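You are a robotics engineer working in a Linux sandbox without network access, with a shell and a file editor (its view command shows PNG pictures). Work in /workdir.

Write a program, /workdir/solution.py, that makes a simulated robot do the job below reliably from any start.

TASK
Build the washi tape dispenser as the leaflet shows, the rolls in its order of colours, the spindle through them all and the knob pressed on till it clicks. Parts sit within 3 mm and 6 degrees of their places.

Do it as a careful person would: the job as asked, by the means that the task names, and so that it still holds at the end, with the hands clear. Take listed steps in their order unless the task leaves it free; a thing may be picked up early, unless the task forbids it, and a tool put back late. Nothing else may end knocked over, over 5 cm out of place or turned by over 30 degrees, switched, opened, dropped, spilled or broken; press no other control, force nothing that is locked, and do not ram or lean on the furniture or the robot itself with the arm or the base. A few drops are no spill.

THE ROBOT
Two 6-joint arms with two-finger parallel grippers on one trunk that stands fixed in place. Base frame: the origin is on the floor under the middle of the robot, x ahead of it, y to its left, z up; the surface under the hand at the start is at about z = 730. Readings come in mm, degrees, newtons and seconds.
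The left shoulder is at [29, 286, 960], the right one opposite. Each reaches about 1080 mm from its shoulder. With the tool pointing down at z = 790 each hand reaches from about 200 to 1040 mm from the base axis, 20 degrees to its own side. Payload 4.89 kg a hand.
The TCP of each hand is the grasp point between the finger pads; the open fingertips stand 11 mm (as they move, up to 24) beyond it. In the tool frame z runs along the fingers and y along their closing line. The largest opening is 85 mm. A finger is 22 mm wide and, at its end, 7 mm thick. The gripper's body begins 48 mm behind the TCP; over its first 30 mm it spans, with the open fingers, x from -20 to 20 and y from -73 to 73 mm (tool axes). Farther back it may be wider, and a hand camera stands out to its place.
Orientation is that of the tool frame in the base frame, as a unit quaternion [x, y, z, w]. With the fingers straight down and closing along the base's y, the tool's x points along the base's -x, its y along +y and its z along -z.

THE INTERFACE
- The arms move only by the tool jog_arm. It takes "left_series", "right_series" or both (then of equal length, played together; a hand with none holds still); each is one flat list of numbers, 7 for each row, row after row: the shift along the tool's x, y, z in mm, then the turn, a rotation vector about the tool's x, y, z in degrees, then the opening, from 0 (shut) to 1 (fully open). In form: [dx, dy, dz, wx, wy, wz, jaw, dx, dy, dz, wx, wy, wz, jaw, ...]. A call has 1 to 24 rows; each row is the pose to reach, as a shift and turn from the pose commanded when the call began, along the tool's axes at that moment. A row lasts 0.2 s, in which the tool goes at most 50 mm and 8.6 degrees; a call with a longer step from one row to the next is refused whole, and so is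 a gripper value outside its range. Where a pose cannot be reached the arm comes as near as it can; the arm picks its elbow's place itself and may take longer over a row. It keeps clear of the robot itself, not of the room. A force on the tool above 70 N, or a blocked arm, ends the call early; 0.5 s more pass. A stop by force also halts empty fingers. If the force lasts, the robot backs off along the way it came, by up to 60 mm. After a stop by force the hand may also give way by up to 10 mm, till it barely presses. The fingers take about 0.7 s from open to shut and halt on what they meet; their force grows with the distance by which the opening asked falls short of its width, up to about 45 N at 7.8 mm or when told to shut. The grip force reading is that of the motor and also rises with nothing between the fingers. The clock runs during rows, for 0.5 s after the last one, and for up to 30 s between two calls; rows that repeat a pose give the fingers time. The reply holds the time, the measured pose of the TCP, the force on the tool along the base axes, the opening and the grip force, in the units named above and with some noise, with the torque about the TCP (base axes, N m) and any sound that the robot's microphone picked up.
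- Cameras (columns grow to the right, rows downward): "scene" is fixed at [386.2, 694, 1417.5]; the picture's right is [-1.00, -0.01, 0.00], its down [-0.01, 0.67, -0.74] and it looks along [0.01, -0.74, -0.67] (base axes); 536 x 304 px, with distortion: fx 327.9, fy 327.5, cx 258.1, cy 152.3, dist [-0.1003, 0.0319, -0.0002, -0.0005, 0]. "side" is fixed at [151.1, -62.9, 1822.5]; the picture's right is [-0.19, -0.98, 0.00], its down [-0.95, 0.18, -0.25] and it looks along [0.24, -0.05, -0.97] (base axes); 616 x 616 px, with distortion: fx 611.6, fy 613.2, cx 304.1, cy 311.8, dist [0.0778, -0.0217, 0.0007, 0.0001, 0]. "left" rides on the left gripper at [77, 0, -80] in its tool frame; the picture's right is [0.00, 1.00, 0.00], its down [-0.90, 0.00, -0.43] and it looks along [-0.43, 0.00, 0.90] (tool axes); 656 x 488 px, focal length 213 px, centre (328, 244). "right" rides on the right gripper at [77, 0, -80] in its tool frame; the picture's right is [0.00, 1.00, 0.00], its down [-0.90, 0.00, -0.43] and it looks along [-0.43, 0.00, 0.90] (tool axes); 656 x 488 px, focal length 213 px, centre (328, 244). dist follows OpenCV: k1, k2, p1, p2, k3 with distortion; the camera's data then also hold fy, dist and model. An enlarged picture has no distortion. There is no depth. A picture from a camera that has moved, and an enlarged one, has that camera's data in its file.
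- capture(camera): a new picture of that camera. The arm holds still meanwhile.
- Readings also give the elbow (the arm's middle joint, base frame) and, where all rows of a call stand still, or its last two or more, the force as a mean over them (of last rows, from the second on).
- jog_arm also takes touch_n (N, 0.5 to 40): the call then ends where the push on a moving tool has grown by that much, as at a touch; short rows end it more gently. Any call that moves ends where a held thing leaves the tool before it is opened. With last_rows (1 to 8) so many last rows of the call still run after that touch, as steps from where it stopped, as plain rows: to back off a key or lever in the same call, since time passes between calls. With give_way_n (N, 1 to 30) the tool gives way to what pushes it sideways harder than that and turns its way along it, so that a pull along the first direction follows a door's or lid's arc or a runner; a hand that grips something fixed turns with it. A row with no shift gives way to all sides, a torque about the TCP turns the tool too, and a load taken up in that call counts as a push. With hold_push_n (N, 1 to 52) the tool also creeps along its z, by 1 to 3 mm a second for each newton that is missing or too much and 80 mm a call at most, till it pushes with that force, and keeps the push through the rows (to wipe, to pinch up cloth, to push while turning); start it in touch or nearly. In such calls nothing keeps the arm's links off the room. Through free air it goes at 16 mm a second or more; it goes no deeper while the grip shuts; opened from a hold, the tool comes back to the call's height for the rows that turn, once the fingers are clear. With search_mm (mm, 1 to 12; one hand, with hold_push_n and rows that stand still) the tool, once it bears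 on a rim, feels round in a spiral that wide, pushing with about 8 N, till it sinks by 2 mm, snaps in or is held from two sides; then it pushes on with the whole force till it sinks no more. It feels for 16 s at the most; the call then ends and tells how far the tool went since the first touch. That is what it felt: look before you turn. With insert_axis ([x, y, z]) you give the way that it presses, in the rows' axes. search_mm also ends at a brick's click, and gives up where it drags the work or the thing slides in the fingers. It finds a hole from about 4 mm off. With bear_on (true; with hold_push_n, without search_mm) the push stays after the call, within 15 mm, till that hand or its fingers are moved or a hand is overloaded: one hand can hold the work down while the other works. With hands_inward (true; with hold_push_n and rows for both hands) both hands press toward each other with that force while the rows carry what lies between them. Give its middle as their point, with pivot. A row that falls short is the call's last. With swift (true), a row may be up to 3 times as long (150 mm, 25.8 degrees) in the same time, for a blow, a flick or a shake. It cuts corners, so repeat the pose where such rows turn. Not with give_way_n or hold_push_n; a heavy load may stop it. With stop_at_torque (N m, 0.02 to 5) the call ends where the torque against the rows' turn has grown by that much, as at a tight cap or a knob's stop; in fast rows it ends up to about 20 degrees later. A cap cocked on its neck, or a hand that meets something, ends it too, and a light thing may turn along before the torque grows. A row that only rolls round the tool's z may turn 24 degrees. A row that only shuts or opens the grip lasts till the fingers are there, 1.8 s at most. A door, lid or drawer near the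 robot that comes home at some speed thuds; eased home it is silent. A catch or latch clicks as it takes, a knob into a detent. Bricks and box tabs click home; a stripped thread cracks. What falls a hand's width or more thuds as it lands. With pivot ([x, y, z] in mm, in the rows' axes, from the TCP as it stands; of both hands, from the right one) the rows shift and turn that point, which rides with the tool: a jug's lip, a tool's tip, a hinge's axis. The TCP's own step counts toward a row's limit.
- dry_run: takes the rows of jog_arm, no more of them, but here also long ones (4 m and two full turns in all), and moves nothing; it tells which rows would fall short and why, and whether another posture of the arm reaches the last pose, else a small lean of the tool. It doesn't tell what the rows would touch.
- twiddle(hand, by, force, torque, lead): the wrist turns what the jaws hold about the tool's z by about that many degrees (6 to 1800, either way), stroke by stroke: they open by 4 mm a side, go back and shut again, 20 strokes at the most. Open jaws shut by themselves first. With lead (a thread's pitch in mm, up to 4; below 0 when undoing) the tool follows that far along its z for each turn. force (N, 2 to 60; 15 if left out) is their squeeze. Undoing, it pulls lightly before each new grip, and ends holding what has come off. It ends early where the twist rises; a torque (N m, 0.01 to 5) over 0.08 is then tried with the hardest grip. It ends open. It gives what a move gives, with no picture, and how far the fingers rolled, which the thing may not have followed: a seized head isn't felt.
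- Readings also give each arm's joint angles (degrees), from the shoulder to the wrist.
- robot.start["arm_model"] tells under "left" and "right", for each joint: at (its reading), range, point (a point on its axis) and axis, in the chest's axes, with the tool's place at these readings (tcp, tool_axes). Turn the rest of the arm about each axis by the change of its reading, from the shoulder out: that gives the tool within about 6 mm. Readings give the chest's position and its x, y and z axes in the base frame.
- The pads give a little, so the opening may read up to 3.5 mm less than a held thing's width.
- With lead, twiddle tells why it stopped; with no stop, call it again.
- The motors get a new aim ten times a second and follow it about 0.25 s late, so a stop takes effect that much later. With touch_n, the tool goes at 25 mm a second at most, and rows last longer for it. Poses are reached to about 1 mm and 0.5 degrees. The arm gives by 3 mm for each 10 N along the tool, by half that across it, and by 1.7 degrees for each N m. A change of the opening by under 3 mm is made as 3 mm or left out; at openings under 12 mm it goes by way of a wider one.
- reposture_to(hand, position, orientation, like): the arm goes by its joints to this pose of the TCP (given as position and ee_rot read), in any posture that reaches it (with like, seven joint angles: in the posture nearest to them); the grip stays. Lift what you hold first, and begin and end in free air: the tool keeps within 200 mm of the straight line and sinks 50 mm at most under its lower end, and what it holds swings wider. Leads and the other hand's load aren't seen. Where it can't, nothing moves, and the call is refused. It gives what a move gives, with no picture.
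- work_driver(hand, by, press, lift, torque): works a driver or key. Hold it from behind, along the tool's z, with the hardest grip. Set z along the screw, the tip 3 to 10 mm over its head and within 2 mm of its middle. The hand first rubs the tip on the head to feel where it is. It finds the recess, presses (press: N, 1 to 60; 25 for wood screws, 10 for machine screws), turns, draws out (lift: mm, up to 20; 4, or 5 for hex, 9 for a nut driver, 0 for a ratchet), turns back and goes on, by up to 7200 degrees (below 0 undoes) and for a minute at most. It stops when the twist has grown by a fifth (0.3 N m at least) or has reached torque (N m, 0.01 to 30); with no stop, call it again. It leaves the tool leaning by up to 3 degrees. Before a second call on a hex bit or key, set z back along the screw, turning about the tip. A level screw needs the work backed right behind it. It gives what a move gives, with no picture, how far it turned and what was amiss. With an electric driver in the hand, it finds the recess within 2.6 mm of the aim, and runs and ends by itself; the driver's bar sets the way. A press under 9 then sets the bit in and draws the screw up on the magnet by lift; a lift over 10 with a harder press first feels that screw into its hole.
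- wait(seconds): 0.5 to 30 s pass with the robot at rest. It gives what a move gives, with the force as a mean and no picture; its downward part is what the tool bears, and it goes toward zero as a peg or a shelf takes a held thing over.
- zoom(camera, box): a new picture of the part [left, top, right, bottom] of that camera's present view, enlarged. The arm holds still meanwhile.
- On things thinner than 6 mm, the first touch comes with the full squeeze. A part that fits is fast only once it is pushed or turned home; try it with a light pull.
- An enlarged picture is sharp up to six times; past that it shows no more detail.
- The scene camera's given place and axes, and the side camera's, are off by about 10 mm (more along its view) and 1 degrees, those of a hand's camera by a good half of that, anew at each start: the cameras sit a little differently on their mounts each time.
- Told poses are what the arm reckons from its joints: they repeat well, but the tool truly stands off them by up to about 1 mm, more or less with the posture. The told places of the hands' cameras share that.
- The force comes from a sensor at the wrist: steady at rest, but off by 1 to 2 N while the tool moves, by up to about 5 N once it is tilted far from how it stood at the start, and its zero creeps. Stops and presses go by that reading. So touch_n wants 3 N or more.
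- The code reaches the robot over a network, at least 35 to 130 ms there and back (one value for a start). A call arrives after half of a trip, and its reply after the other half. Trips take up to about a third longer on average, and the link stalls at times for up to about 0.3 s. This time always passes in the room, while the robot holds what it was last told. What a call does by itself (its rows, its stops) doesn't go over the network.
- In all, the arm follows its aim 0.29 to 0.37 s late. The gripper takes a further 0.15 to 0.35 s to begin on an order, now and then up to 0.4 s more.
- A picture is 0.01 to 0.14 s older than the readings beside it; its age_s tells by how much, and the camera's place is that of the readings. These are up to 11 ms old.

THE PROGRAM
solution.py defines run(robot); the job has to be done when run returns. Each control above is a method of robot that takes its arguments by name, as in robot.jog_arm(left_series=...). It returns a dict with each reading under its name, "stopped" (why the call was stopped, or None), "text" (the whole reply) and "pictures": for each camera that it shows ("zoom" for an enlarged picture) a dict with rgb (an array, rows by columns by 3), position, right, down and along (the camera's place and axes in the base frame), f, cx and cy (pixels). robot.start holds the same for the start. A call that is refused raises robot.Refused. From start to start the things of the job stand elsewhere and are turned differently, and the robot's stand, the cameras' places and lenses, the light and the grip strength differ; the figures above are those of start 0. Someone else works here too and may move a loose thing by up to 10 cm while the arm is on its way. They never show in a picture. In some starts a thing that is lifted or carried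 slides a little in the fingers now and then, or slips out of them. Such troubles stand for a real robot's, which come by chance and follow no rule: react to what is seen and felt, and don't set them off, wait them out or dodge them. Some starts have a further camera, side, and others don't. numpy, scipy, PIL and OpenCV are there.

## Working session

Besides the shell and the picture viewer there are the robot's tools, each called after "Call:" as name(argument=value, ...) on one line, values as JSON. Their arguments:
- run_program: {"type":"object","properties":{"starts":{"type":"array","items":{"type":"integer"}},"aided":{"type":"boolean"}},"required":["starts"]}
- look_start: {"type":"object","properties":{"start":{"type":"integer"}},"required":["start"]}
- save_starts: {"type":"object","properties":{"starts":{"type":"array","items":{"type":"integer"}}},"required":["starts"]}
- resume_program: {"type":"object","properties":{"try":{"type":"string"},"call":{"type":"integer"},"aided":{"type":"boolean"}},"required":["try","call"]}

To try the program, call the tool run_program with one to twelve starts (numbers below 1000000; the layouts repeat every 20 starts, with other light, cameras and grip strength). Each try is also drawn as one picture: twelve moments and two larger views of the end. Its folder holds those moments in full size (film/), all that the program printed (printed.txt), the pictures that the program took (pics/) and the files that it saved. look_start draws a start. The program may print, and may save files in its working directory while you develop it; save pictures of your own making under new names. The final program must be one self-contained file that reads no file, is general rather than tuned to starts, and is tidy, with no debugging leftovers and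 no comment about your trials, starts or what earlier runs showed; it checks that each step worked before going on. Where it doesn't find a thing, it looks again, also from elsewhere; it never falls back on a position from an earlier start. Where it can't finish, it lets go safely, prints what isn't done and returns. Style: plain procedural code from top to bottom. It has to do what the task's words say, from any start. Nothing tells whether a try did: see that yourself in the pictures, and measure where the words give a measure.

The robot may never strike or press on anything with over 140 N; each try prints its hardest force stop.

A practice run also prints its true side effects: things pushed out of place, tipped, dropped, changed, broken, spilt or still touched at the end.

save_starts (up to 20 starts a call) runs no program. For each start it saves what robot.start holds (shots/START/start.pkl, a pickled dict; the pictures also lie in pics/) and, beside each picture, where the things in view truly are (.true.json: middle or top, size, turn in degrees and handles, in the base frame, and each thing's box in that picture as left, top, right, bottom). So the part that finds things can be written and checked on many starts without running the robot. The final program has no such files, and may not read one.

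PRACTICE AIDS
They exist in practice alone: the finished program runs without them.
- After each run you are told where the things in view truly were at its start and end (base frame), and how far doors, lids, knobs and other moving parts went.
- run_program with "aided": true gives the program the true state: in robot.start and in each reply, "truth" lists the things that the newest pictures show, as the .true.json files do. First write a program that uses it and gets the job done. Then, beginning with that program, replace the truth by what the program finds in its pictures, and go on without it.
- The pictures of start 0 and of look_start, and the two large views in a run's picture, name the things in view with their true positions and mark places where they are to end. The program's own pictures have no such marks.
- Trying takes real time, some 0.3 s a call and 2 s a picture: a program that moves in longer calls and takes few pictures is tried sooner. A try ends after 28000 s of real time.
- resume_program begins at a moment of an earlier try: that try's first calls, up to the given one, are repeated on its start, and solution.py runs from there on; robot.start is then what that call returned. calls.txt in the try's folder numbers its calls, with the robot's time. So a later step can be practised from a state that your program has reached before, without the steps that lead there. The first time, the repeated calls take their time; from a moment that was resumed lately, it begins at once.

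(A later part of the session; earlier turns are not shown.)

Call:
run_program(starts=[90,91,92,94,95,96,98,99,100,101,102,103])

```text
start 90: the program ran to its end; ended at 739 s after 494 calls; force stops 0; side effects: none; picture: runs/043_start90/film.png
truly, at the start (base frame, mm): white cheek middle [370.0, 250.0, 766.0], turned 0.0 degrees; white cheek middle [290.0, 250.0, 766.0], turned 0.0 degrees; pink washi roll middle [219.0, -230.0, 744.0], turned 98.0 degrees; orange washi roll middle [509.0, -311.0, 745.0], turned 81.0 degrees; yellow washi roll middle [239.0, -360.0, 745.0], turned 58.0 degrees; green washi roll middle [370.0, -320.0, 745.0], turned -17.0 degrees; teal washi roll middle [522.0, -113.0, 745.0], turned -24.0 degrees; blue washi roll middle [459.0, -157.0, 745.0], turned -94.0 degrees; purple washi roll middle [366.0, -240.0, 745.0], turned 77.0 degrees; wooden spindle middle [495.0, 34.0, 756.0], turned -85.0 degrees; gold front bar middle [455.0, 275.0, 751.0], turned -90.0 degrees; wooden back rail middle [334.0, 417.0, 744.0], turned 63.0 degrees; red end knob middle [450.0, 414.0, 746.0], turned 18.0 degrees; shut green tin middle [607.0, 525.0, 740.0], turned -85.0 degrees; shut purple tin middle [500.0, 530.0, 740.0], turned -78.0 degrees; shut orange tin middle [558.0, 592.0, 740.0], turned -110.0 degrees
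truly, at the end (base frame, mm): white cheek middle [364.0, 106.0, 774.0], turned 90.0 degrees; white cheek middle [364.0, -47.0, 774.0], turned 90.0 degrees; pink washi roll middle [364.0, 87.0, 779.0], turned 0.0 degrees; orange washi roll middle [365.0, 69.0, 779.0], turned 0.0 degrees; yellow washi roll middle [365.0, 49.0, 779.0], turned 0.0 degrees; green washi roll middle [365.0, 29.0, 779.0], turned 0.0 degrees; teal washi roll middle [365.0, 10.0, 779.0], turned 0.0 degrees; blue washi roll middle [365.0, -10.0, 779.0], turned -180.0 degrees; purple washi roll middle [365.0, -29.0, 779.0], turned 0.0 degrees; wooden spindle middle [364.0, 26.0, 779.0], turned -180.0 degrees; gold front bar middle [331.0, 29.0, 792.0], turned -90.0 degrees; wooden back rail middle [397.0, 30.0, 792.0], turned -90.0 degrees; red end knob middle [364.0, 118.0, 779.0], turned 0.0 degrees; shut purple tin middle [500.0, 530.0, 740.0], turned -78.0 degrees; red ribbon reel middle [500.0, -470.0, 739.0], turned -90.0 degrees; shut orange tin middle [558.0, 592.0, 740.0], turned -110.0 degrees
The dispenser is built.

start 91: the program ran to its end; ended at 757 s after 518 calls; force stops 0; side effects: none; picture: runs/043_start91/film.png
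truly, at the start (base frame, mm): white cheek middle [470.0, 150.0, 766.0], turned 0.0 degrees; white cheek middle [390.0, 150.0, 766.0], turned 0.0 degrees; pink washi roll middle [530.0, -286.0, 745.0], turned 51.0 degrees; orange washi roll middle [350.0, -483.0, 742.0], turned 27.0 degrees; yellow washi roll middle [345.0, -221.0, 745.0], turned 119.0 degrees; green washi roll middle [321.0, -395.0, 744.0], turned 159.0 degrees; teal washi roll middle [500.0, -469.0, 745.0], turned 57.0 degrees; blue washi roll middle [624.0, -395.0, 745.0], turned -70.0 degrees; purple washi roll middle [314.0, -131.0, 743.0], turned -25.0 degrees; wooden spindle middle [595.0, -66.0, 756.0], turned -82.0 degrees; gold front bar middle [319.0, 111.0, 743.0], turned -68.0 degrees; wooden back rail middle [530.0, 309.0, 744.0], turned -36.0 degrees; red end knob middle [507.0, 171.0, 746.0], turned 9.0 degrees; red ribbon reel middle [600.0, -570.0, 739.0], turned -90.0 degrees; dispenser base middle [465.0, -70.0, 752.0], turned -90.0 degrees; blue ribbon reel middle [695.0, -565.0, 739.0], turned -90.0 degrees
truly, at the end (base frame, mm): white cheek middle [466.0, -146.0, 774.0], turned 90.0 degrees; white cheek middle [466.0, 7.0, 774.0], turned 90.0 degrees; pink washi roll middle [465.0, -12.0, 779.0], turned 0.0 degrees; orange washi roll middle [465.0, -30.0, 779.0], turned -180.0 degrees; yellow washi roll middle [465.0, -50.0, 779.0], turned 0.0 degrees; green washi roll middle [466.0, -69.0, 779.0], turned -180.0 degrees; teal washi roll middle [466.0, -89.0, 779.0], turned 0.0 degrees; blue washi roll middle [466.0, -108.0, 779.0], turned 0.0 degrees; purple washi roll middle [466.0, -127.0, 779.0], turned 0.0 degrees; wooden spindle middle [466.0, -73.0, 779.0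], turned -180.0 degrees; gold front bar middle [432.0, -70.0, 792.0], turned -90.0 degrees; wooden back rail middle [498.0, -69.0, 792.0], turned -90.0 degrees; red end knob middle [466.0, 19.0, 779.0], turned 0.0 degrees; shut purple tin middle [600.0, 430.0, 740.0], turned -78.0 degrees; red ribbon reel middle [600.0, -570.0, 739.0], turned -90.0 degrees; shut orange tin middle [658.0, 492.0, 740.0], turned -110.0 degrees
158 s: the pink is no longer where it was
The dispenser is built.

start 92: the program ran to its end; ended at 746 s after 498 calls; force stops 0; side effects: none; picture: runs/043_start92/film.png
truly, at the start (base frame, mm): white cheek middle [470.0, 50.0, 766.0], turned 0.0 degrees; white cheek middle [390.0, 50.0, 766.0], turned 0.0 degrees; pink washi roll middle [488.0, -316.0, 745.0], turned -38.0 degrees; orange washi roll middle [373.0, -123.0, 745.0], turned -117.0 degrees; yellow washi roll middle [315.0, -364.0, 743.0], turned -26.0 degrees; green washi roll middle [368.0, -574.0, 744.0], turned -177.0 degrees; teal washi roll middle [384.0, -447.0, 745.0], turned 30.0 degrees; blue washi roll middle [618.0, -391.0, 745.0], turned 134.0 degrees; purple washi roll middle [335.0, -282.0, 745.0], turned 119.0 degrees; wooden spindle middle [595.0, -166.0, 756.0], turned -84.0 degrees; gold front bar middle [342.0, 202.0, 744.0], turned -87.0 degrees; wooden back rail middle [494.0, 239.0, 743.0], turned 108.0 degrees; red end knob middle [395.0, 160.0, 746.0], turned 29.0 degrees; red ribbon reel middle [600.0, -670.0, 739.0], turned -90.0 degrees; blue ribbon reel middle [695.0, -665.0, 739.0], turned -90.0 degrees; white ribbon reel middle [652.0, -732.0, 739.0], turned -90.0 degrees
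truly, at the end (base frame, mm): white cheek middle [465.0, -94.0, 774.0], turned 90.0 degrees; white cheek middle [465.0, -247.0, 774.0], turned 90.0 degrees; pink washi roll middle [465.0, -111.0, 779.0], turned -180.0 degrees; orange washi roll middle [465.0, -132.0, 779.0], turned -180.0 degrees; yellow washi roll middle [465.0, -151.0, 779.0], turned 0.0 degrees; green washi roll middle [465.0, -170.0, 779.0], turned 0.0 degrees; teal washi roll middle [465.0, -190.0, 779.0], turned 0.0 degrees; blue washi roll middle [465.0, -209.0, 779.0], turned -180.0 degrees; purple washi roll middle [465.0, -228.0, 779.0], turned -180.0 degrees; wooden spindle middle [465.0, -174.0, 779.0], turned 0.0 degrees; gold front bar middle [432.0, -171.0, 792.0], turned -90.0 degrees; wooden back rail middle [498.0, -170.0, 792.0], turned -90.0 degrees; red end knob middle [465.0, -82.0, 779.0], turned -180.0 degrees; shut purple tin middle [600.0, 330.0, 740.0], turned -78.0 degrees; red ribbon reel middle [600.0, -670.0, 739.0], turned -90.0 degrees; shut orange tin middle [658.0, 392.0, 740.0], turned -110.0 degrees
The dispenser is built.

start 94: the program ran to its end; ended at 870 s after 585 calls; force stops 0; side effects: none; picture: runs/043_start94/film.png
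truly, at the start (base frame, mm): white cheek middle [470.0, 150.0, 766.0], turned 0.0 degrees; white cheek middle [390.0, 150.0, 766.0], turned 0.0 degrees; pink washi roll middle [459.0, -477.0, 744.0], turned 45.0 degrees; orange washi roll middle [383.0, -450.0, 745.0], turned 162.0 degrees; yellow washi roll middle [374.0, -186.0, 745.0], turned -13.0 degrees; green washi roll middle [609.0, -312.0, 745.0], turned -95.0 degrees; teal washi roll middle [574.0, -452.0, 745.0], turned 100.0 degrees; blue washi roll middle [314.0, -281.0, 743.0], turned 179.0 degrees; purple washi roll middle [483.0, -234.0, 745.0], turned -150.0 degrees; wooden spindle middle [595.0, -66.0, 756.0], turned -86.0 degrees; gold front bar middle [555.0, 175.0, 751.0], turned -90.0 degrees; wooden back rail middle [617.0, 279.0, 748.0], turned 73.0 degrees; red end knob middle [374.0, 279.0, 746.0], turned 69.0 degrees; red ribbon reel middle [600.0, -570.0, 739.0], turned -90.0 degrees; blue ribbon reel middle [695.0, -565.0, 739.0], turned -90.0 degrees; dispenser base middle [465.0, -70.0, 752.0], turned -90.0 degrees
truly, at the end (base frame, mm): white cheek middle [465.0, -146.0, 774.0], turned 90.0 degrees; white cheek middle [466.0, 7.0, 774.0], turned 90.0 degrees; pink washi roll middle [465.0, -11.0, 779.0], turned 180.0 degrees; orange washi roll middle [465.0, -31.0, 779.0], turned 180.0 degrees; yellow washi roll middle [465.0, -50.0, 779.0], turned 0.0 degrees; green washi roll middle [465.0, -70.0, 779.0], turned 180.0 degrees; teal washi roll middle [465.0, -89.0, 779.0], turned 180.0 degrees; blue washi roll middle [465.0, -108.0, 779.0], turned 180.0 degrees; purple washi roll middle [465.0, -128.0, 779.0], turned 180.0 degrees; wooden spindle middle [465.0, -73.0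, 779.0], turned 180.0 degrees; gold front bar middle [432.0, -70.0, 792.0], turned -90.0 degrees; wooden back rail middle [498.0, -71.0, 792.0], turned -90.0 degrees; red end knob middle [466.0, 19.0, 779.0], turned 180.0 degrees; shut purple tin middle [600.0, 430.0, 740.0], turned -78.0 degrees; red ribbon reel middle [600.0, -570.0, 739.0], turned -90.0 degrees; shut orange tin middle [658.0, 492.0, 740.0], turned -110.0 degrees
140 s: the right cheek slipped out of the fingers
258 s: the fingers did not get hold of the orange
800 s: the rail does not go into its place
The dispenser is built.

start 95: the program ran to its end; ended at 805 s after 546 calls; force stops 0; side effects: none; picture: runs/043_start95/film.png
truly, at the start (base frame, mm): white cheek middle [370.0, 100.0, 766.0], turned 0.0 degrees; white cheek middle [290.0, 100.0, 766.0], turned 0.0 degrees; pink washi roll middle [391.0, -459.0, 745.0], turned 179.0 degrees; orange washi roll middle [468.0, -269.0, 745.0], turned 138.0 degrees; yellow washi roll middle [261.0, -470.0, 745.0], turned 144.0 degrees; green washi roll middle [476.0, -390.0, 745.0], turned 104.0 degrees; teal washi roll middle [253.0, -197.0, 745.0], turned 29.0 degrees; blue washi roll middle [306.0, -369.0, 745.0], turned -176.0 degrees; purple washi roll middle [441.0, -526.0, 744.0], turned -56.0 degrees; wooden spindle middle [495.0, -116.0, 756.0], turned -85.0 degrees; gold front bar middle [455.0, 125.0, 751.0], turned -90.0 degrees; wooden back rail middle [505.0, 125.0, 751.0], turned -90.0 degrees; red end knob middle [450.0, 279.0, 746.0], turned 100.0 degrees; dispenser leaflet middle [691.0, -120.0, 863.0], turned -91.0 degrees; dispenser base middle [365.0, -120.0, 752.0], turned -90.0 degrees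; green project board middle [385.0, -120.0, 738.0], turned -90.0 degrees
truly, at the end (base frame, mm): white cheek middle [365.0, -44.0, 774.0], turned 90.0 degrees; white cheek middle [365.0, -197.0, 774.0], turned 90.0 degrees; pink washi roll middle [365.0, -62.0, 779.0], turned -180.0 degrees; orange washi roll middle [365.0, -82.0, 779.0], turned -180.0 degrees; yellow washi roll middle [365.0, -101.0, 779.0], turned -180.0 degrees; green washi roll middle [365.0, -121.0, 779.0], turned -180.0 degrees; teal washi roll middle [365.0, -139.0, 779.0], turned 0.0 degrees; blue washi roll middle [365.0, -159.0, 779.0], turned -180.0 degrees; purple washi roll middle [365.0, -179.0, 779.0], turned 0.0 degrees; wooden spindle middle [365.0, -122.0, 779.0], turned 180.0 degrees; gold front bar middle [332.0, -121.0, 792.0], turned -90.0 degrees; wooden back rail middle [398.0, -120.0, 792.0], turned 90.0 degrees; red end knob middle [365.0, -30.0, 779.0], turned 0.0 degrees; shut purple tin middle [500.0, 380.0, 740.0], turned -78.0 degrees; red ribbon reel middle [500.0, -620.0, 739.0], turned -90.0 degrees; shut orange tin middle [558.0, 442.0, 740.0], turned -110.0 degrees
132 s: the right cheek slipped out of the fingers
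244 s: the fingers did not get hold of the orange
549 s: the purple slipped out of the fingers
The dispenser is built.

start 96: the program ran to its end; ended at 851 s after 563 calls; force stops 0; side effects: none; picture: runs/043_start96/film.png
truly, at the start (base frame, mm): white cheek middle [420.0, 50.0, 766.0], turned 0.0 degrees; white cheek middle [340.0, 50.0, 766.0], turned 0.0 degrees; pink washi roll middle [589.0, -457.0, 745.0], turned 171.0 degrees; orange washi roll middle [472.0, -330.0, 745.0], turned 111.0 degrees; yellow washi roll middle [547.0, -569.0, 745.0], turned -35.0 degrees; green washi roll middle [539.0, -313.0, 745.0], turned 8.0 degrees; teal washi roll middle [290.0, -118.0, 745.0], turned 27.0 degrees; blue washi roll middle [351.0, -353.0, 745.0], turned 77.0 degrees; purple washi roll middle [284.0, -445.0, 745.0], turned -18.0 degrees; wooden spindle middle [545.0, -166.0, 756.0], turned -86.0 degrees; gold front bar middle [505.0, 75.0, 751.0], turned -90.0 degrees; wooden back rail middle [614.0, 142.0, 738.0], turned 88.0 degrees; red end knob middle [438.0, 158.0, 746.0], turned -115.0 degrees; shut purple tin middle [550.0, 330.0, 740.0], turned -78.0 degrees; shut green tin middle [657.0, 325.0, 740.0], turned -85.0 degrees; dispenser leaflet middle [764.0, -181.0, 863.0], turned -85.0 degrees
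truly, at the end (base frame, mm): white cheek middle [415.0, -93.0, 774.0], turned 90.0 degrees; white cheek middle [416.0, -246.0, 774.0], turned 90.0 degrees; pink washi roll middle [415.0, -112.0, 779.0], turned -180.0 degrees; orange washi roll middle [415.0, -131.0, 779.0], turned 0.0 degrees; yellow washi roll middle [415.0, -150.0, 779.0], turned 0.0 degrees; green washi roll middle [415.0, -170.0, 779.0], turned 0.0 degrees; teal washi roll middle [415.0, -189.0, 779.0], turned 0.0 degrees; blue washi roll middle [415.0, -208.0, 779.0], turned 2.0 degrees; purple washi roll middle [415.0, -228.0, 779.0], turned 0.0 degrees; wooden spindle middle [416.0, -173.0, 779.0], turned -180.0 degrees; gold front bar middle [382.0, -170.0, 792.0], turned -90.0 degrees; wooden back rail middle [448.0, -169.0, 792.0], turned -90.0 degrees; red end knob middle [415.0, -81.0, 779.0], turned 0.0 degrees; shut purple tin middle [550.0, 330.0, 740.0], turned -78.0 degrees; red ribbon reel middle [550.0, -670.0, 739.0], turned -90.0 degrees; shut orange tin middle [608.0, 392.0, 740.0], turned -110.0 degrees
745 s: the fingers did not get hold of the rail
The dispenser is built.

start 98: the program ran to its end; ended at 750 s after 495 calls; force stops 0; side effects: none; picture: runs/043_start98/film.png
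truly, at the start (base frame, mm): white cheek middle [470.0, 100.0, 766.0], turned 0.0 degrees; white cheek middle [390.0, 100.0, 766.0], turned 0.0 degrees; pink washi roll middle [541.0, -274.0, 745.0], turned 142.0 degrees; orange washi roll middle [326.0, -13.0, 745.0], turned 19.0 degrees; yellow washi roll middle [529.0, -493.0, 745.0], turned 23.0 degrees; green washi roll middle [318.0, -392.0, 744.0], turned -128.0 degrees; teal washi roll middle [627.0, -306.0, 745.0], turned 55.0 degrees; blue washi roll middle [459.0, -526.0, 744.0], turned -164.0 degrees; purple washi roll middle [432.0, -337.0, 745.0], turned -156.0 degrees; wooden spindle middle [595.0, -116.0, 756.0], turned -88.0 degrees; gold front bar middle [523.0, 256.0, 744.0], turned -88.0 degrees; wooden back rail middle [638.0, 163.0, 746.0], turned -12.0 degrees; red end knob middle [571.0, 95.0, 746.0], turned -35.0 degrees; dispenser leaflet middle [810.0, -135.0, 863.0], turned -91.0 degrees; blue ribbon reel middle [695.0, -615.0, 739.0], turned -90.0 degrees; red ribbon reel middle [600.0, -620.0, 739.0], turned -90.0 degrees
truly, at the end (base frame, mm): white cheek middle [465.0, -44.0, 774.0], turned 90.0 degrees; white cheek middle [465.0, -197.0, 774.0], turned 90.0 degrees; pink washi roll middle [465.0, -63.0, 779.0], turned 180.0 degrees; orange washi roll middle [465.0, -81.0, 779.0], turned 0.0 degrees; yellow washi roll middle [465.0, -100.0, 779.0], turned 0.0 degrees; green washi roll middle [465.0, -120.0, 779.0], turned 180.0 degrees; teal washi roll middle [465.0, -140.0, 779.0], turned 0.0 degrees; blue washi roll middle [465.0, -159.0, 779.0], turned 0.0 degrees; purple washi roll middle [465.0, -179.0, 779.0], turned 180.0 degrees; wooden spindle middle [466.0,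 -124.0, 779.0], turned -180.0 degrees; gold front bar middle [432.0, -121.0, 792.0], turned -90.0 degrees; wooden back rail middle [499.0, -120.0, 792.0], turned -90.0 degrees; red end knob middle [466.0, -32.0, 779.0], turned 180.0 degrees; shut purple tin middle [600.0, 380.0, 740.0], turned -78.0 degrees; red ribbon reel middle [600.0, -620.0, 739.0], turned -90.0 degrees; shut orange tin middle [658.0, 442.0, 740.0], turned -110.0 degrees
The dispenser is built.

start 99: the program ran to its end; ended at 730 s after 498 calls; force stops 0; side effects: none; picture: runs/043_start99/film.png
truly, at the start (base frame, mm): white cheek middle [670.0, 200.0, 766.0], turned 0.0 degrees; white cheek middle [590.0, 200.0, 766.0], turned 0.0 degrees; pink washi roll middle [560.0, -416.0, 745.0], turned -61.0 degrees; orange washi roll middle [821.0, -352.0, 745.0], turned -155.0 degrees; yellow washi roll middle [561.0, -130.0, 745.0], turned 16.0 degrees; green washi roll middle [832.0, -200.0, 745.0], turned -28.0 degrees; teal washi roll middle [662.0, -285.0, 745.0], turned 42.0 degrees; blue washi roll middle [512.0, -213.0, 742.0], turned 151.0 degrees; purple washi roll middle [546.0, 4.0, 745.0], turned -122.0 degrees; wooden spindle middle [795.0, -16.0, 756.0], turned -87.0 degrees; gold front bar middle [760.0, 235.0, 751.0], turned -80.0 degrees; wooden back rail middle [805.0, 225.0, 751.0], turned -90.0 degrees; red end knob middle [580.0, 376.0, 746.0], turned -118.0 degrees; dispenser base middle [665.0, -20.0, 752.0], turned -90.0 degrees; green project board middle [685.0, -20.0, 738.0], turned -90.0 degrees; shut purple tin middle [800.0, 480.0, 740.0], turned -78.0 degrees
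truly, at the end (base frame, mm): white cheek middle [665.0, 56.0, 774.0], turned 90.0 degrees; white cheek middle [666.0, -97.0, 774.0], turned 90.0 degrees; pink washi roll middle [666.0, 37.0, 779.0], turned 0.0 degrees; orange washi roll middle [666.0, 18.0, 779.0], turned -180.0 degrees; yellow washi roll middle [666.0, -2.0, 779.0], turned 0.0 degrees; green washi roll middle [666.0, -20.0, 779.0], turned 0.0 degrees; teal washi roll middle [666.0, -40.0, 779.0], turned 0.0 degrees; blue washi roll middle [666.0, -59.0, 779.0], turned -180.0 degrees; purple washi roll middle [666.0, -78.0, 779.0], turned -180.0 degrees; wooden spindle middle [666.0, -23.0, 779.0], turned -180.0 degrees; gold front bar middle [632.0, -21.0, 792.0], turned -90.0 degrees; wooden back rail middle [699.0, -22.0, 792.0], turned -90.0 degrees; red end knob middle [665.0, 69.0, 779.0], turned 0.0 degrees; shut purple tin middle [800.0, 480.0, 740.0], turned -78.0 degrees; red ribbon reel middle [800.0, -520.0, 739.0], turned -90.0 degrees; shut orange tin middle [858.0, 542.0, 740.0], turned -110.0 degrees
The dispenser is built.

start 100: the program ran to its end; ended at 770 s after 512 calls; force stops 0; side effects: none; picture: runs/043_start100/film.png
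truly, at the start (base frame, mm): white cheek middle [370.0, 100.0, 766.0], turned 0.0 degrees; white cheek middle [290.0, 100.0, 766.0], turned 0.0 degrees; pink washi roll middle [222.0, -333.0, 745.0], turned 62.0 degrees; orange washi roll middle [330.0, -347.0, 745.0], turned -132.0 degrees; yellow washi roll middle [267.0, -491.0, 745.0], turned 124.0 degrees; green washi roll middle [408.0, -489.0, 745.0], turned 144.0 degrees; teal washi roll middle [522.0, -363.0, 745.0], turned -1.0 degrees; blue washi roll middle [398.0, -284.0, 745.0], turned 2.0 degrees; purple washi roll middle [238.0, -405.0, 745.0], turned 24.0 degrees; wooden spindle middle [495.0, -116.0, 756.0], turned -81.0 degrees; gold front bar middle [250.0, 258.0, 744.0], turned -117.0 degrees; wooden back rail middle [505.0, 125.0, 751.0], turned -90.0 degrees; red end knob middle [368.0, 275.0, 746.0], turned 122.0 degrees; dispenser leaflet middle [714.0, -77.0, 863.0], turned -75.0 degrees; red ribbon reel middle [500.0, -620.0, 739.0], turned -90.0 degrees; blue ribbon reel middle [595.0, -615.0, 739.0], turned -90.0 degrees
truly, at the end (base frame, mm): white cheek middle [365.0, -44.0, 774.0], turned 90.0 degrees; white cheek middle [365.0, -196.0, 774.0], turned 90.0 degrees; pink washi roll middle [365.0, -61.0, 779.0], turned 0.0 degrees; orange washi roll middle [365.0, -81.0, 779.0], turned -180.0 degrees; yellow washi roll middle [365.0, -101.0, 779.0], turned -180.0 degrees; green washi roll middle [365.0, -120.0, 779.0], turned -180.0 degrees; teal washi roll middle [365.0, -140.0, 779.0], turned 0.0 degrees; blue washi roll middle [365.0, -159.0, 779.0], turned 0.0 degrees; purple washi roll middle [365.0, -178.0, 779.0], turned 0.0 degrees; wooden spindle middle [365.0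, -124.0, 779.0], turned 180.0 degrees; gold front bar middle [332.0, -119.0, 792.0], turned 90.0 degrees; wooden back rail middle [398.0, -119.0, 792.0], turned 90.0 degrees; red end knob middle [365.0, -32.0, 779.0], turned 0.0 degrees; shut purple tin middle [500.0, 380.0, 740.0], turned -78.0 degrees; red ribbon reel middle [500.0, -620.0, 739.0], turned -90.0 degrees; shut orange tin middle [558.0, 442.0, 740.0], turned -110.0 degrees
The dispenser is built.

start 101: the program ran to its end; ended at 1349 s after 844 calls; force stops 0; side effects: none; picture: runs/043_start101/film.png
truly, at the start (base frame, mm): white cheek middle [820.0, 250.0, 766.0], turned 0.0 degrees; white cheek middle [740.0, 250.0, 766.0], turned 0.0 degrees; pink washi roll middle [710.0, 56.0, 745.0], turned 5.0 degrees; orange washi roll middle [666.0, -325.0, 743.0], turned 116.0 degrees; yellow washi roll middle [870.0, -363.0, 745.0], turned 102.0 degrees; green washi roll middle [726.0, -19.0, 745.0], turned 15.0 degrees; teal washi roll middle [763.0, -121.0, 745.0], turned 131.0 degrees; blue washi roll middle [668.0, -134.0, 744.0], turned -9.0 degrees; purple washi roll middle [893.0, -288.0, 745.0], turned -7.0 degrees; wooden spindle middle [945.0, 34.0, 756.0], turned -86.0 degrees; gold front bar middle [938.0, 229.0, 751.0], turned 125.0 degrees; wooden back rail middle [773.0, 417.0, 744.0], turned -98.0 degrees; red end knob middle [681.0, 126.0, 746.0], turned 161.0 degrees; dispenser base middle [815.0, 30.0, 752.0], turned -90.0 degrees; green project board middle [835.0, 30.0, 738.0], turned -90.0 degrees
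truly, at the end (base frame, mm): white cheek middle [816.0, -46.0, 775.0], turned 90.0 degrees; white cheek middle [815.0, 107.0, 774.0], turned -90.0 degrees; pink washi roll middle [816.0, 88.0, 779.0], turned 0.0 degrees; orange washi roll middle [816.0, 70.0, 779.0], turned -180.0 degrees; yellow washi roll middle [816.0, 50.0, 779.0], turned -180.0 degrees; green washi roll middle [816.0, 31.0, 779.0], turned 0.0 degrees; teal washi roll middle [816.0, 12.0, 779.0], turned -180.0 degrees; blue washi roll middle [816.0, -8.0, 779.0], turned 0.0 degrees; purple washi roll middle [816.0, -27.0, 779.0], turned -180.0 degrees; wooden spindle middle [817.0, -120.0, 768.0], turned -40.0 degrees; gold front bar middle [938.0, 229.0, 751.0], turned 125.0 degrees; wooden back rail middle [773.0, 417.0, 744.0], turned -98.0 degrees; red end knob middle [681.0, 126.0, 746.0], turned 161.0 degrees; shut purple tin middle [950.0, 530.0, 740.0], turned -78.0 degrees; red ribbon reel middle [950.0, -470.0, 739.0], turned -90.0 degrees; shut orange tin middle [1008.0, 592.0, 740.0], turned -110.0 degrees
608 s: the purple does not go into its place
661 s: the purple does not go into its place
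Not done: spindle, knob, rail, bar

start 102: the program ran to its end; ended at 808 s after 521 calls; force stops 0; side effects: none; picture: runs/043_start102/film.png
truly, at the start (base frame, mm): white cheek middle [520.0, 250.0, 766.0], turned 0.0 degrees; white cheek middle [440.0, 250.0, 766.0], turned 0.0 degrees; pink washi roll middle [404.0, -18.0, 745.0], turned 49.0 degrees; orange washi roll middle [626.0, -362.0, 745.0], turned -39.0 degrees; yellow washi roll middle [541.0, -180.0, 745.0], turned -130.0 degrees; green washi roll middle [537.0, -115.0, 745.0], turned 2.0 degrees; teal washi roll middle [572.0, -286.0, 745.0], turned -99.0 degrees; blue washi roll middle [662.0, -104.0, 745.0], turned 2.0 degrees; purple washi roll middle [364.0, -160.0, 743.0], turned -151.0 degrees; wooden spindle middle [645.0, 34.0, 756.0], turned -88.0 degrees; gold front bar middle [544.0, 443.0, 739.0], turned 177.0 degrees; wooden back rail middle [669.0, 368.0, 748.0], turned -96.0 degrees; red end knob middle [395.0, 354.0, 746.0], turned 23.0 degrees; red ribbon reel middle [650.0, -470.0, 739.0], turned -90.0 degrees; blue ribbon reel middle [745.0, -465.0, 739.0], turned -90.0 degrees; dispenser base middle [515.0, 30.0, 752.0], turned -90.0 degrees
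truly, at the end (base frame, mm): white cheek middle [516.0, 106.0, 774.0], turned 90.0 degrees; white cheek middle [515.0, -46.0, 774.0], turned 90.0 degrees; pink washi roll middle [516.0, 88.0, 779.0], turned 0.0 degrees; orange washi roll middle [515.0, 69.0, 779.0], turned 0.0 degrees; yellow washi roll middle [515.0, 49.0, 779.0], turned 180.0 degrees; green washi roll middle [515.0, 30.0, 779.0], turned -1.0 degrees; teal washi roll middle [515.0, 10.0, 779.0], turned 180.0 degrees; blue washi roll middle [515.0, -9.0, 779.0], turned 0.0 degrees; purple washi roll middle [515.0, -28.0, 779.0], turned 180.0 degrees; wooden spindle middle [516.0, 26.0, 779.0], turned 0.0 degrees; gold front bar middle [483.0, 29.0, 792.0], turned 90.0 degrees; wooden back rail middle [549.0, 30.0, 792.0], turned -90.0 degrees; red end knob middle [516.0, 118.0, 779.0], turned 0.0 degrees; shut purple tin middle [650.0, 530.0, 740.0], turned -78.0 degrees; red ribbon reel middle [650.0, -470.0, 739.0], turned -90.0 degrees; shut orange tin middle [708.0, 592.0, 740.0], turned -110.0 degrees
111 s: the left cheek slipped out of the fingers
728 s: the rail slipped out of the fingers
The dispenser is built.

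start 103: the program ran to its end; ended at 769 s after 499 calls; force stops 0; side effects: none; picture: runs/043_start103/film.png
truly, at the start (base frame, mm): white cheek middle [370.0, 50.0, 766.0], turned 0.0 degrees; white cheek middle [290.0, 50.0, 766.0], turned 0.0 degrees; pink washi roll middle [232.0, -513.0, 745.0], turned -144.0 degrees; orange washi roll middle [229.0, -31.0, 745.0], turned 47.0 degrees; yellow washi roll middle [522.0, -324.0, 745.0], turned 173.0 degrees; green washi roll middle [308.0, -358.0, 745.0], turned -166.0 degrees; teal washi roll middle [318.0, -581.0, 743.0], turned -13.0 degrees; blue washi roll middle [425.0, -496.0, 745.0], turned 99.0 degrees; purple washi roll middle [255.0, -228.0, 745.0], turned -125.0 degrees; wooden spindle middle [495.0, -166.0, 756.0], turned -87.0 degrees; gold front bar middle [343.0, 224.0, 744.0], turned -19.0 degrees; wooden back rail middle [517.0, 161.0, 744.0], turned 110.0 degrees; red end knob middle [241.0, -109.0, 746.0], turned 92.0 degrees; blue ribbon reel middle [595.0, -665.0, 739.0], turned -90.0 degrees; red ribbon reel middle [500.0, -670.0, 739.0], turned -90.0 degrees; dispenser base middle [365.0, -170.0, 752.0], turned -90.0 degrees
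truly, at the end (base frame, mm): white cheek middle [365.0, -246.0, 774.0], turned 90.0 degrees; white cheek middle [365.0, -94.0, 774.0], turned 90.0 degrees; pink washi roll middle [365.0, -112.0, 779.0], turned -180.0 degrees; orange washi roll middle [365.0, -132.0, 779.0], turned 0.0 degrees; yellow washi roll middle [365.0, -150.0, 779.0], turned -180.0 degrees; green washi roll middle [365.0, -170.0, 779.0], turned -180.0 degrees; teal washi roll middle [365.0, -190.0, 779.0], turned 0.0 degrees; blue washi roll middle [365.0, -208.0, 779.0], turned -180.0 degrees; purple washi roll middle [365.0, -228.0, 779.0], turned -180.0 degrees; wooden spindle middle [365.0, -174.0, 779.0], turned 180.0 degrees; gold front bar middle [332.0, -171.0, 792.0], turned -90.0 degrees; wooden back rail middle [398.0, -170.0, 792.0], turned -90.0 degrees; red end knob middle [366.0, -82.0, 779.0], turned 180.0 degrees; shut purple tin middle [500.0, 330.0, 740.0], turned -78.0 degrees; red ribbon reel middle [500.0, -670.0, 739.0], turned -90.0 degrees; shut orange tin middle [558.0, 392.0, 740.0], turned -110.0 degrees
340 s: the green is no longer where it was
The dispenser is built.
```

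View /workdir/runs/043_start101/film.png

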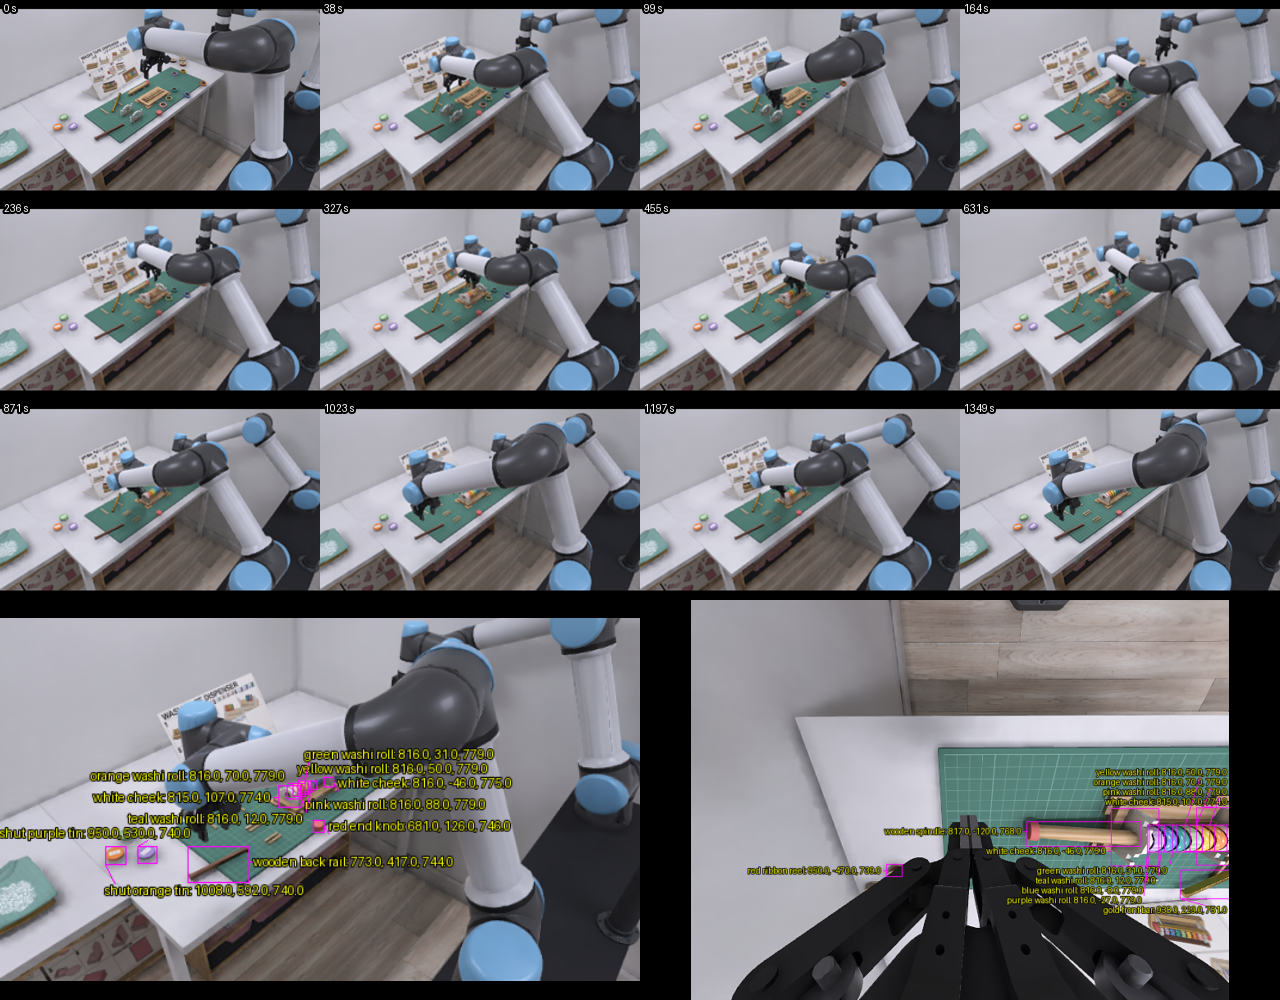

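```bash
cd /workdir; cp solution.py dev/final_043.py; ls runs/043_start101 runs/043_start101/film; ls runs/043_start101/pics | wc -l; cat runs/043_start101/printed.txt; head -5 runs/043_start101/calls.txt | cut -c1-300; wc runs/043_start101/calls.txt
```

```text
runs/043_start101:
calls.txt
film
film.png
pics
printed.txt
solution.py

runs/043_start101/film:
00_0s.png
01_38s.png
02_99s.png
03_164s.png
04_236s.png
05_327s.png
06_455s.png
07_631s.png
08_871s.png
09_1023s.png
10_1197s.png
11_1349s.png
206
608 s: the purple does not go into its place
661 s: the purple does not go into its place
Not done: spindle, knob, rail, bar
1 1.6 s jog_arm
2 2.4 s jog_arm
3 4.5 s jog_arm
4 6.2 s jog_arm
5 6.3 s capture
  844  3376 16657 runs/043_start101/calls.txt
```

```bash
cd /workdir; grep -v jog_arm runs/043_start101/calls.txt | grep -v dry_run | awk '$2>520 && $2<900' | tr '\n' ';'; echo; ls runs/043_start101/pics | grep png | tr '\n' ' '; cat dev/mont.py; awk '$2>520 && $2<900' runs/043_start101/calls.txt | awk '{printf "%s:%s:%s ", $1,$2,substr($4,1,1)}'
```

```text
348 520.8 s zoom;356 531.6 s zoom;360 538.1 s zoom;369 550.1 s zoom;374 558.1 s zoom;378 565.3 s zoom;383 573.4 s zoom;388 583.0 s zoom;393 591.8 s zoom;397 598.8 s zoom;404 608.6 s zoom;409 616.5 s zoom;413 623.5 s zoom;417 631.1 s zoom;421 638.0 s zoom;425 644.9 s zoom;430 653.4 s zoom;443 676.6 s zoom;446 682.0 s zoom;455 697.0 s zoom;466 717.1 s zoom;471 725.2 s zoom;474 726.9 s zoom;477 729.6 s zoom;485 739.9 s zoom;530 823.1 s zoom;554 864.0 s zoom;
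000_left.png 000_right.png 000_scene.png 000_side.png 006_left.png 007_right.png 019_right.png 023_right.png 026_right.png 030_right.png 036_left.png 039_left.png 043_left.png 046_left.png 050_left.png 054_left.png 060_right.png 066_zoom.png 070_zoom.png 079_zoom.png 091_zoom.png 094_zoom.png 098_zoom.png 107_zoom.png 118_zoom.png 124_zoom.png 127_zoom.png 136_zoom.png 141_zoom.png 151_zoom.png 157_zoom.png 167_zoom.png 173_zoom.png 176_zoom.png 185_zoom.png 189_zoom.png 199_zoom.png 209_zoom.png 215_zoom.png 218_zoom.png 226_zoom.png 231_zoom.png 241_zoom.png 250_zoom.png 256_zoom.png 259_zoom.png 267_zoom.png 272_zoom.png 281_zoom.png 291_zoom.png 296_zoom.png 299_zoom.png 308_zoom.png 312_zoom.png 322_zoom.png 328_zoom.png 338_zoom.png 343_zoom.png 346_zoom.png 354_zoom.png 359_zoom.png 368_zoom.png 378_zoom.png 383_zoom.png 386_zoom.png 394_zoom.png 399_zoom.png 408_zoom.png 413_zoom.png 417_zoom.png 423_zoom.png 428_zoom.png 433_zoom.png 438_zoom.png 445_zoom.png 450_zoom.png 454_zoom.png 459_zoom.png 463_zoom.png 467_zoom.png 472_zoom.png 486_zoom.png 489_zoom.png 498_zoom.png 510_zoom.png 515_zoom.png 518_zoom.png 521_zoom.png 530_zoom.png 576_zoom.png 601_zoom.png 626_zoom.png 651_zoom.png 676_zoom.png 701_zoom.png 725_zoom.png 728_zoom.png 753_zoom.png 778_zoom.png 802_zoom.png 827_zoom.png 852_zoom.png 876_zoom.png import sys,cv2,numpy as np,os
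d=sys.argv[1]; cols=int(sys.argv[2]); sc=float(os.environ.get('SC',1))
T=[]
for n in sys.argv[3:]:
    im=cv2.imread(os.path.join(d,n if n.endswith('.png') else n+'.png'))
    t=np.zeros((488,656,3),'u1'); s=min(488/im.shape[0],656/im.shape[1]); im=cv2.resize(im,None,fx=s,fy=s,interpolation=cv2.INTER_AREA) if s!=1 else im
    t[:im.shape[0],:im.shape[1]]=im[:488,:656]
    if sc!=1: t=cv2.resize(t,None,fx=sc,fy=sc,interpolation=cv2.INTER_AREA)
    cv2.putText(t,os.path.basename(n),(3,18),0,.55,(0,0,255),2); T.append(t)
while len(T)%cols: T.append(T[0]*0)
cv2.imwrite('/tmp/a.png',np.vstack([np.hstack(T[i:i+cols]) for i in range(0,len(T),cols)]))
347:520.7:j 348:520.8:z 349:521.5:d 350:522.4:j 351:525.5:j 352:527.0:j 353:528.2:j 354:528.4:d 355:531.5:j 356:531.6:z 357:533.9:j 358:534.0:d 359:538.1:j 360:538.1:z 361:540.9:j 362:542.2:j 363:543.5:j 364:544.8:j 365:544.8:d 366:547.9:j 367:548.0:d 368:550.0:j 369:550.1:z 370:552.7:j 371:555.6:j 372:556.7:j 373:558.0:j 374:558.1:z 375:560.9:j 376:564.0:j 377:565.3:j 378:565.3:z 379:568.1:j 380:571.0:j 381:572.1:j 382:573.4:j 383:573.4:z 384:576.3:j 385:579.9:j 386:581.0:j 387:583.0:j 388:583.0:z 389:585.8:j 390:588.7:j 391:589.8:j 392:591.7:j 393:591.8:z 394:594.3:j 395:597.5:j 396:598.8:j 397:598.8:z 398:601.5:j 399:605.3:j 400:606.4:j 401:607.6:j 402:607.7:d 403:608.6:j 404:608.6:z 405:611.2:j 406:614.1:j 407:615.2:j 408:616.5:j 409:616.5:z 410:619.0:j 411:622.1:j 412:623.4:j 413:623.5:z 414:626.1:j 415:629.7:j 416:631.0:j 417:631.1:z 418:633.5:j 419:636.7:j 420:638.0:j 421:638.0:z 422:640.4:j 423:643.5:j 424:644.8:j 425:644.9:z 426:647.5:j 427:650.4:j 428:651.5:j 429:653.4:j 430:653.4:z 431:656.2:j 432:659.4:j 433:660.7:j 434:661.2:d 435:663.1:j 436:666.6:j 437:667.9:j 438:669.6:j 439:669.6:d 440:674.0:j 441:674.1:d 442:676.6:j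 443:676.6:z 444:678.1:d 445:682.0:j 446:682.0:z 447:683.2:d 448:684.1:j 449:687.2:j 450:688.5:j 451:689.7:j 452:689.8:d 453:694.5:j 454:697.0:j 455:697.0:z 456:699.6:j 457:702.5:j 458:704.0:j 459:706.1:j 460:707.4:j 461:709.3:j 462:709.4:d 463:713.2:j 464:713.4:d 465:717.1:j 466:717.1:z 467:717.9:d 468:721.3:j 469:721.5:d 470:725.1:j 471:725.2:z 472:725.6:d 473:726.9:j 474:726.9:z 475:727.2:d 476:729.5:j 477:729.6:z 478:730.1:d 479:731.1:j 480:734.2:j 481:735.5:j 482:737.1:j 483:737.2:d 484:739.9:j 485:739.9:z 486:742.4:j 487:745.2:j 488:746.5:j 489:748.0:j 490:749.3:j 491:754.0:j 492:755.9:j 493:757.2:j 494:758.4:j 495:759.7:j 496:761.0:j 497:762.3:j 498:763.9:j 499:765.2:j 500:766.6:j 501:767.9:j 502:772.5:j 503:773.7:j 504:775.1:j 505:776.6:j 506:776.7:d 507:778.4:j 508:778.4:d 509:782.9:j 510:785.4:j 511:790.1:j 512:795.0:j 513:796.3:j 514:797.4:j 515:797.5:d 516:802.1:j 517:804.2:j 518:807.3:j 519:808.6:j 520:809.5:j 521:812.0:j 522:812.9:j 523:814.2:j 524:815.9:j 525:817.0:j 526:817.1:d 527:821.1:j 528:821.2:d 529:823.1:j 530:823.1:z 531:823.6:d 532:825.7:j 533:825.7:d 534:830.2:j 535:832.7:j 536:835.5:j 537:836.8:j 538:838.0:j 539:838.1:d 540:842.8:j 541:845.1:j 542:848.2:j 543:849.7:j 544:850.5:j 545:853.1:j 546:854.0:j 547:855.2:j 548:856.9:j 549:858.0:j 550:858.1:d 551:862.0:j 552:862.1:d 553:864.0:j 554:864.0:z 555:864.5:d 556:866.6:j 557:866.7:d 558:871.0:j 559:873.5:j 560:875.5:j 561:876.6:j 562:877.9:j 563:878.0:d 564:882.7:j 565:884.8:j 566:887.8:j 567:889.1:j 568:890.0:j 569:892.4:j 570:893.3:j 571:894.6:j 572:896.3:j 573:897.6:j 574:897.7:d 
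```

```bash
cd /workdir; SC=0.66 python3 dev/mont.py runs/043_start101/pics 3 408_zoom 413_zoom 438_zoom 472_zoom 498_zoom 510_zoom 521_zoom 530_zoom 576_zoom
```

```text
(no output)
```

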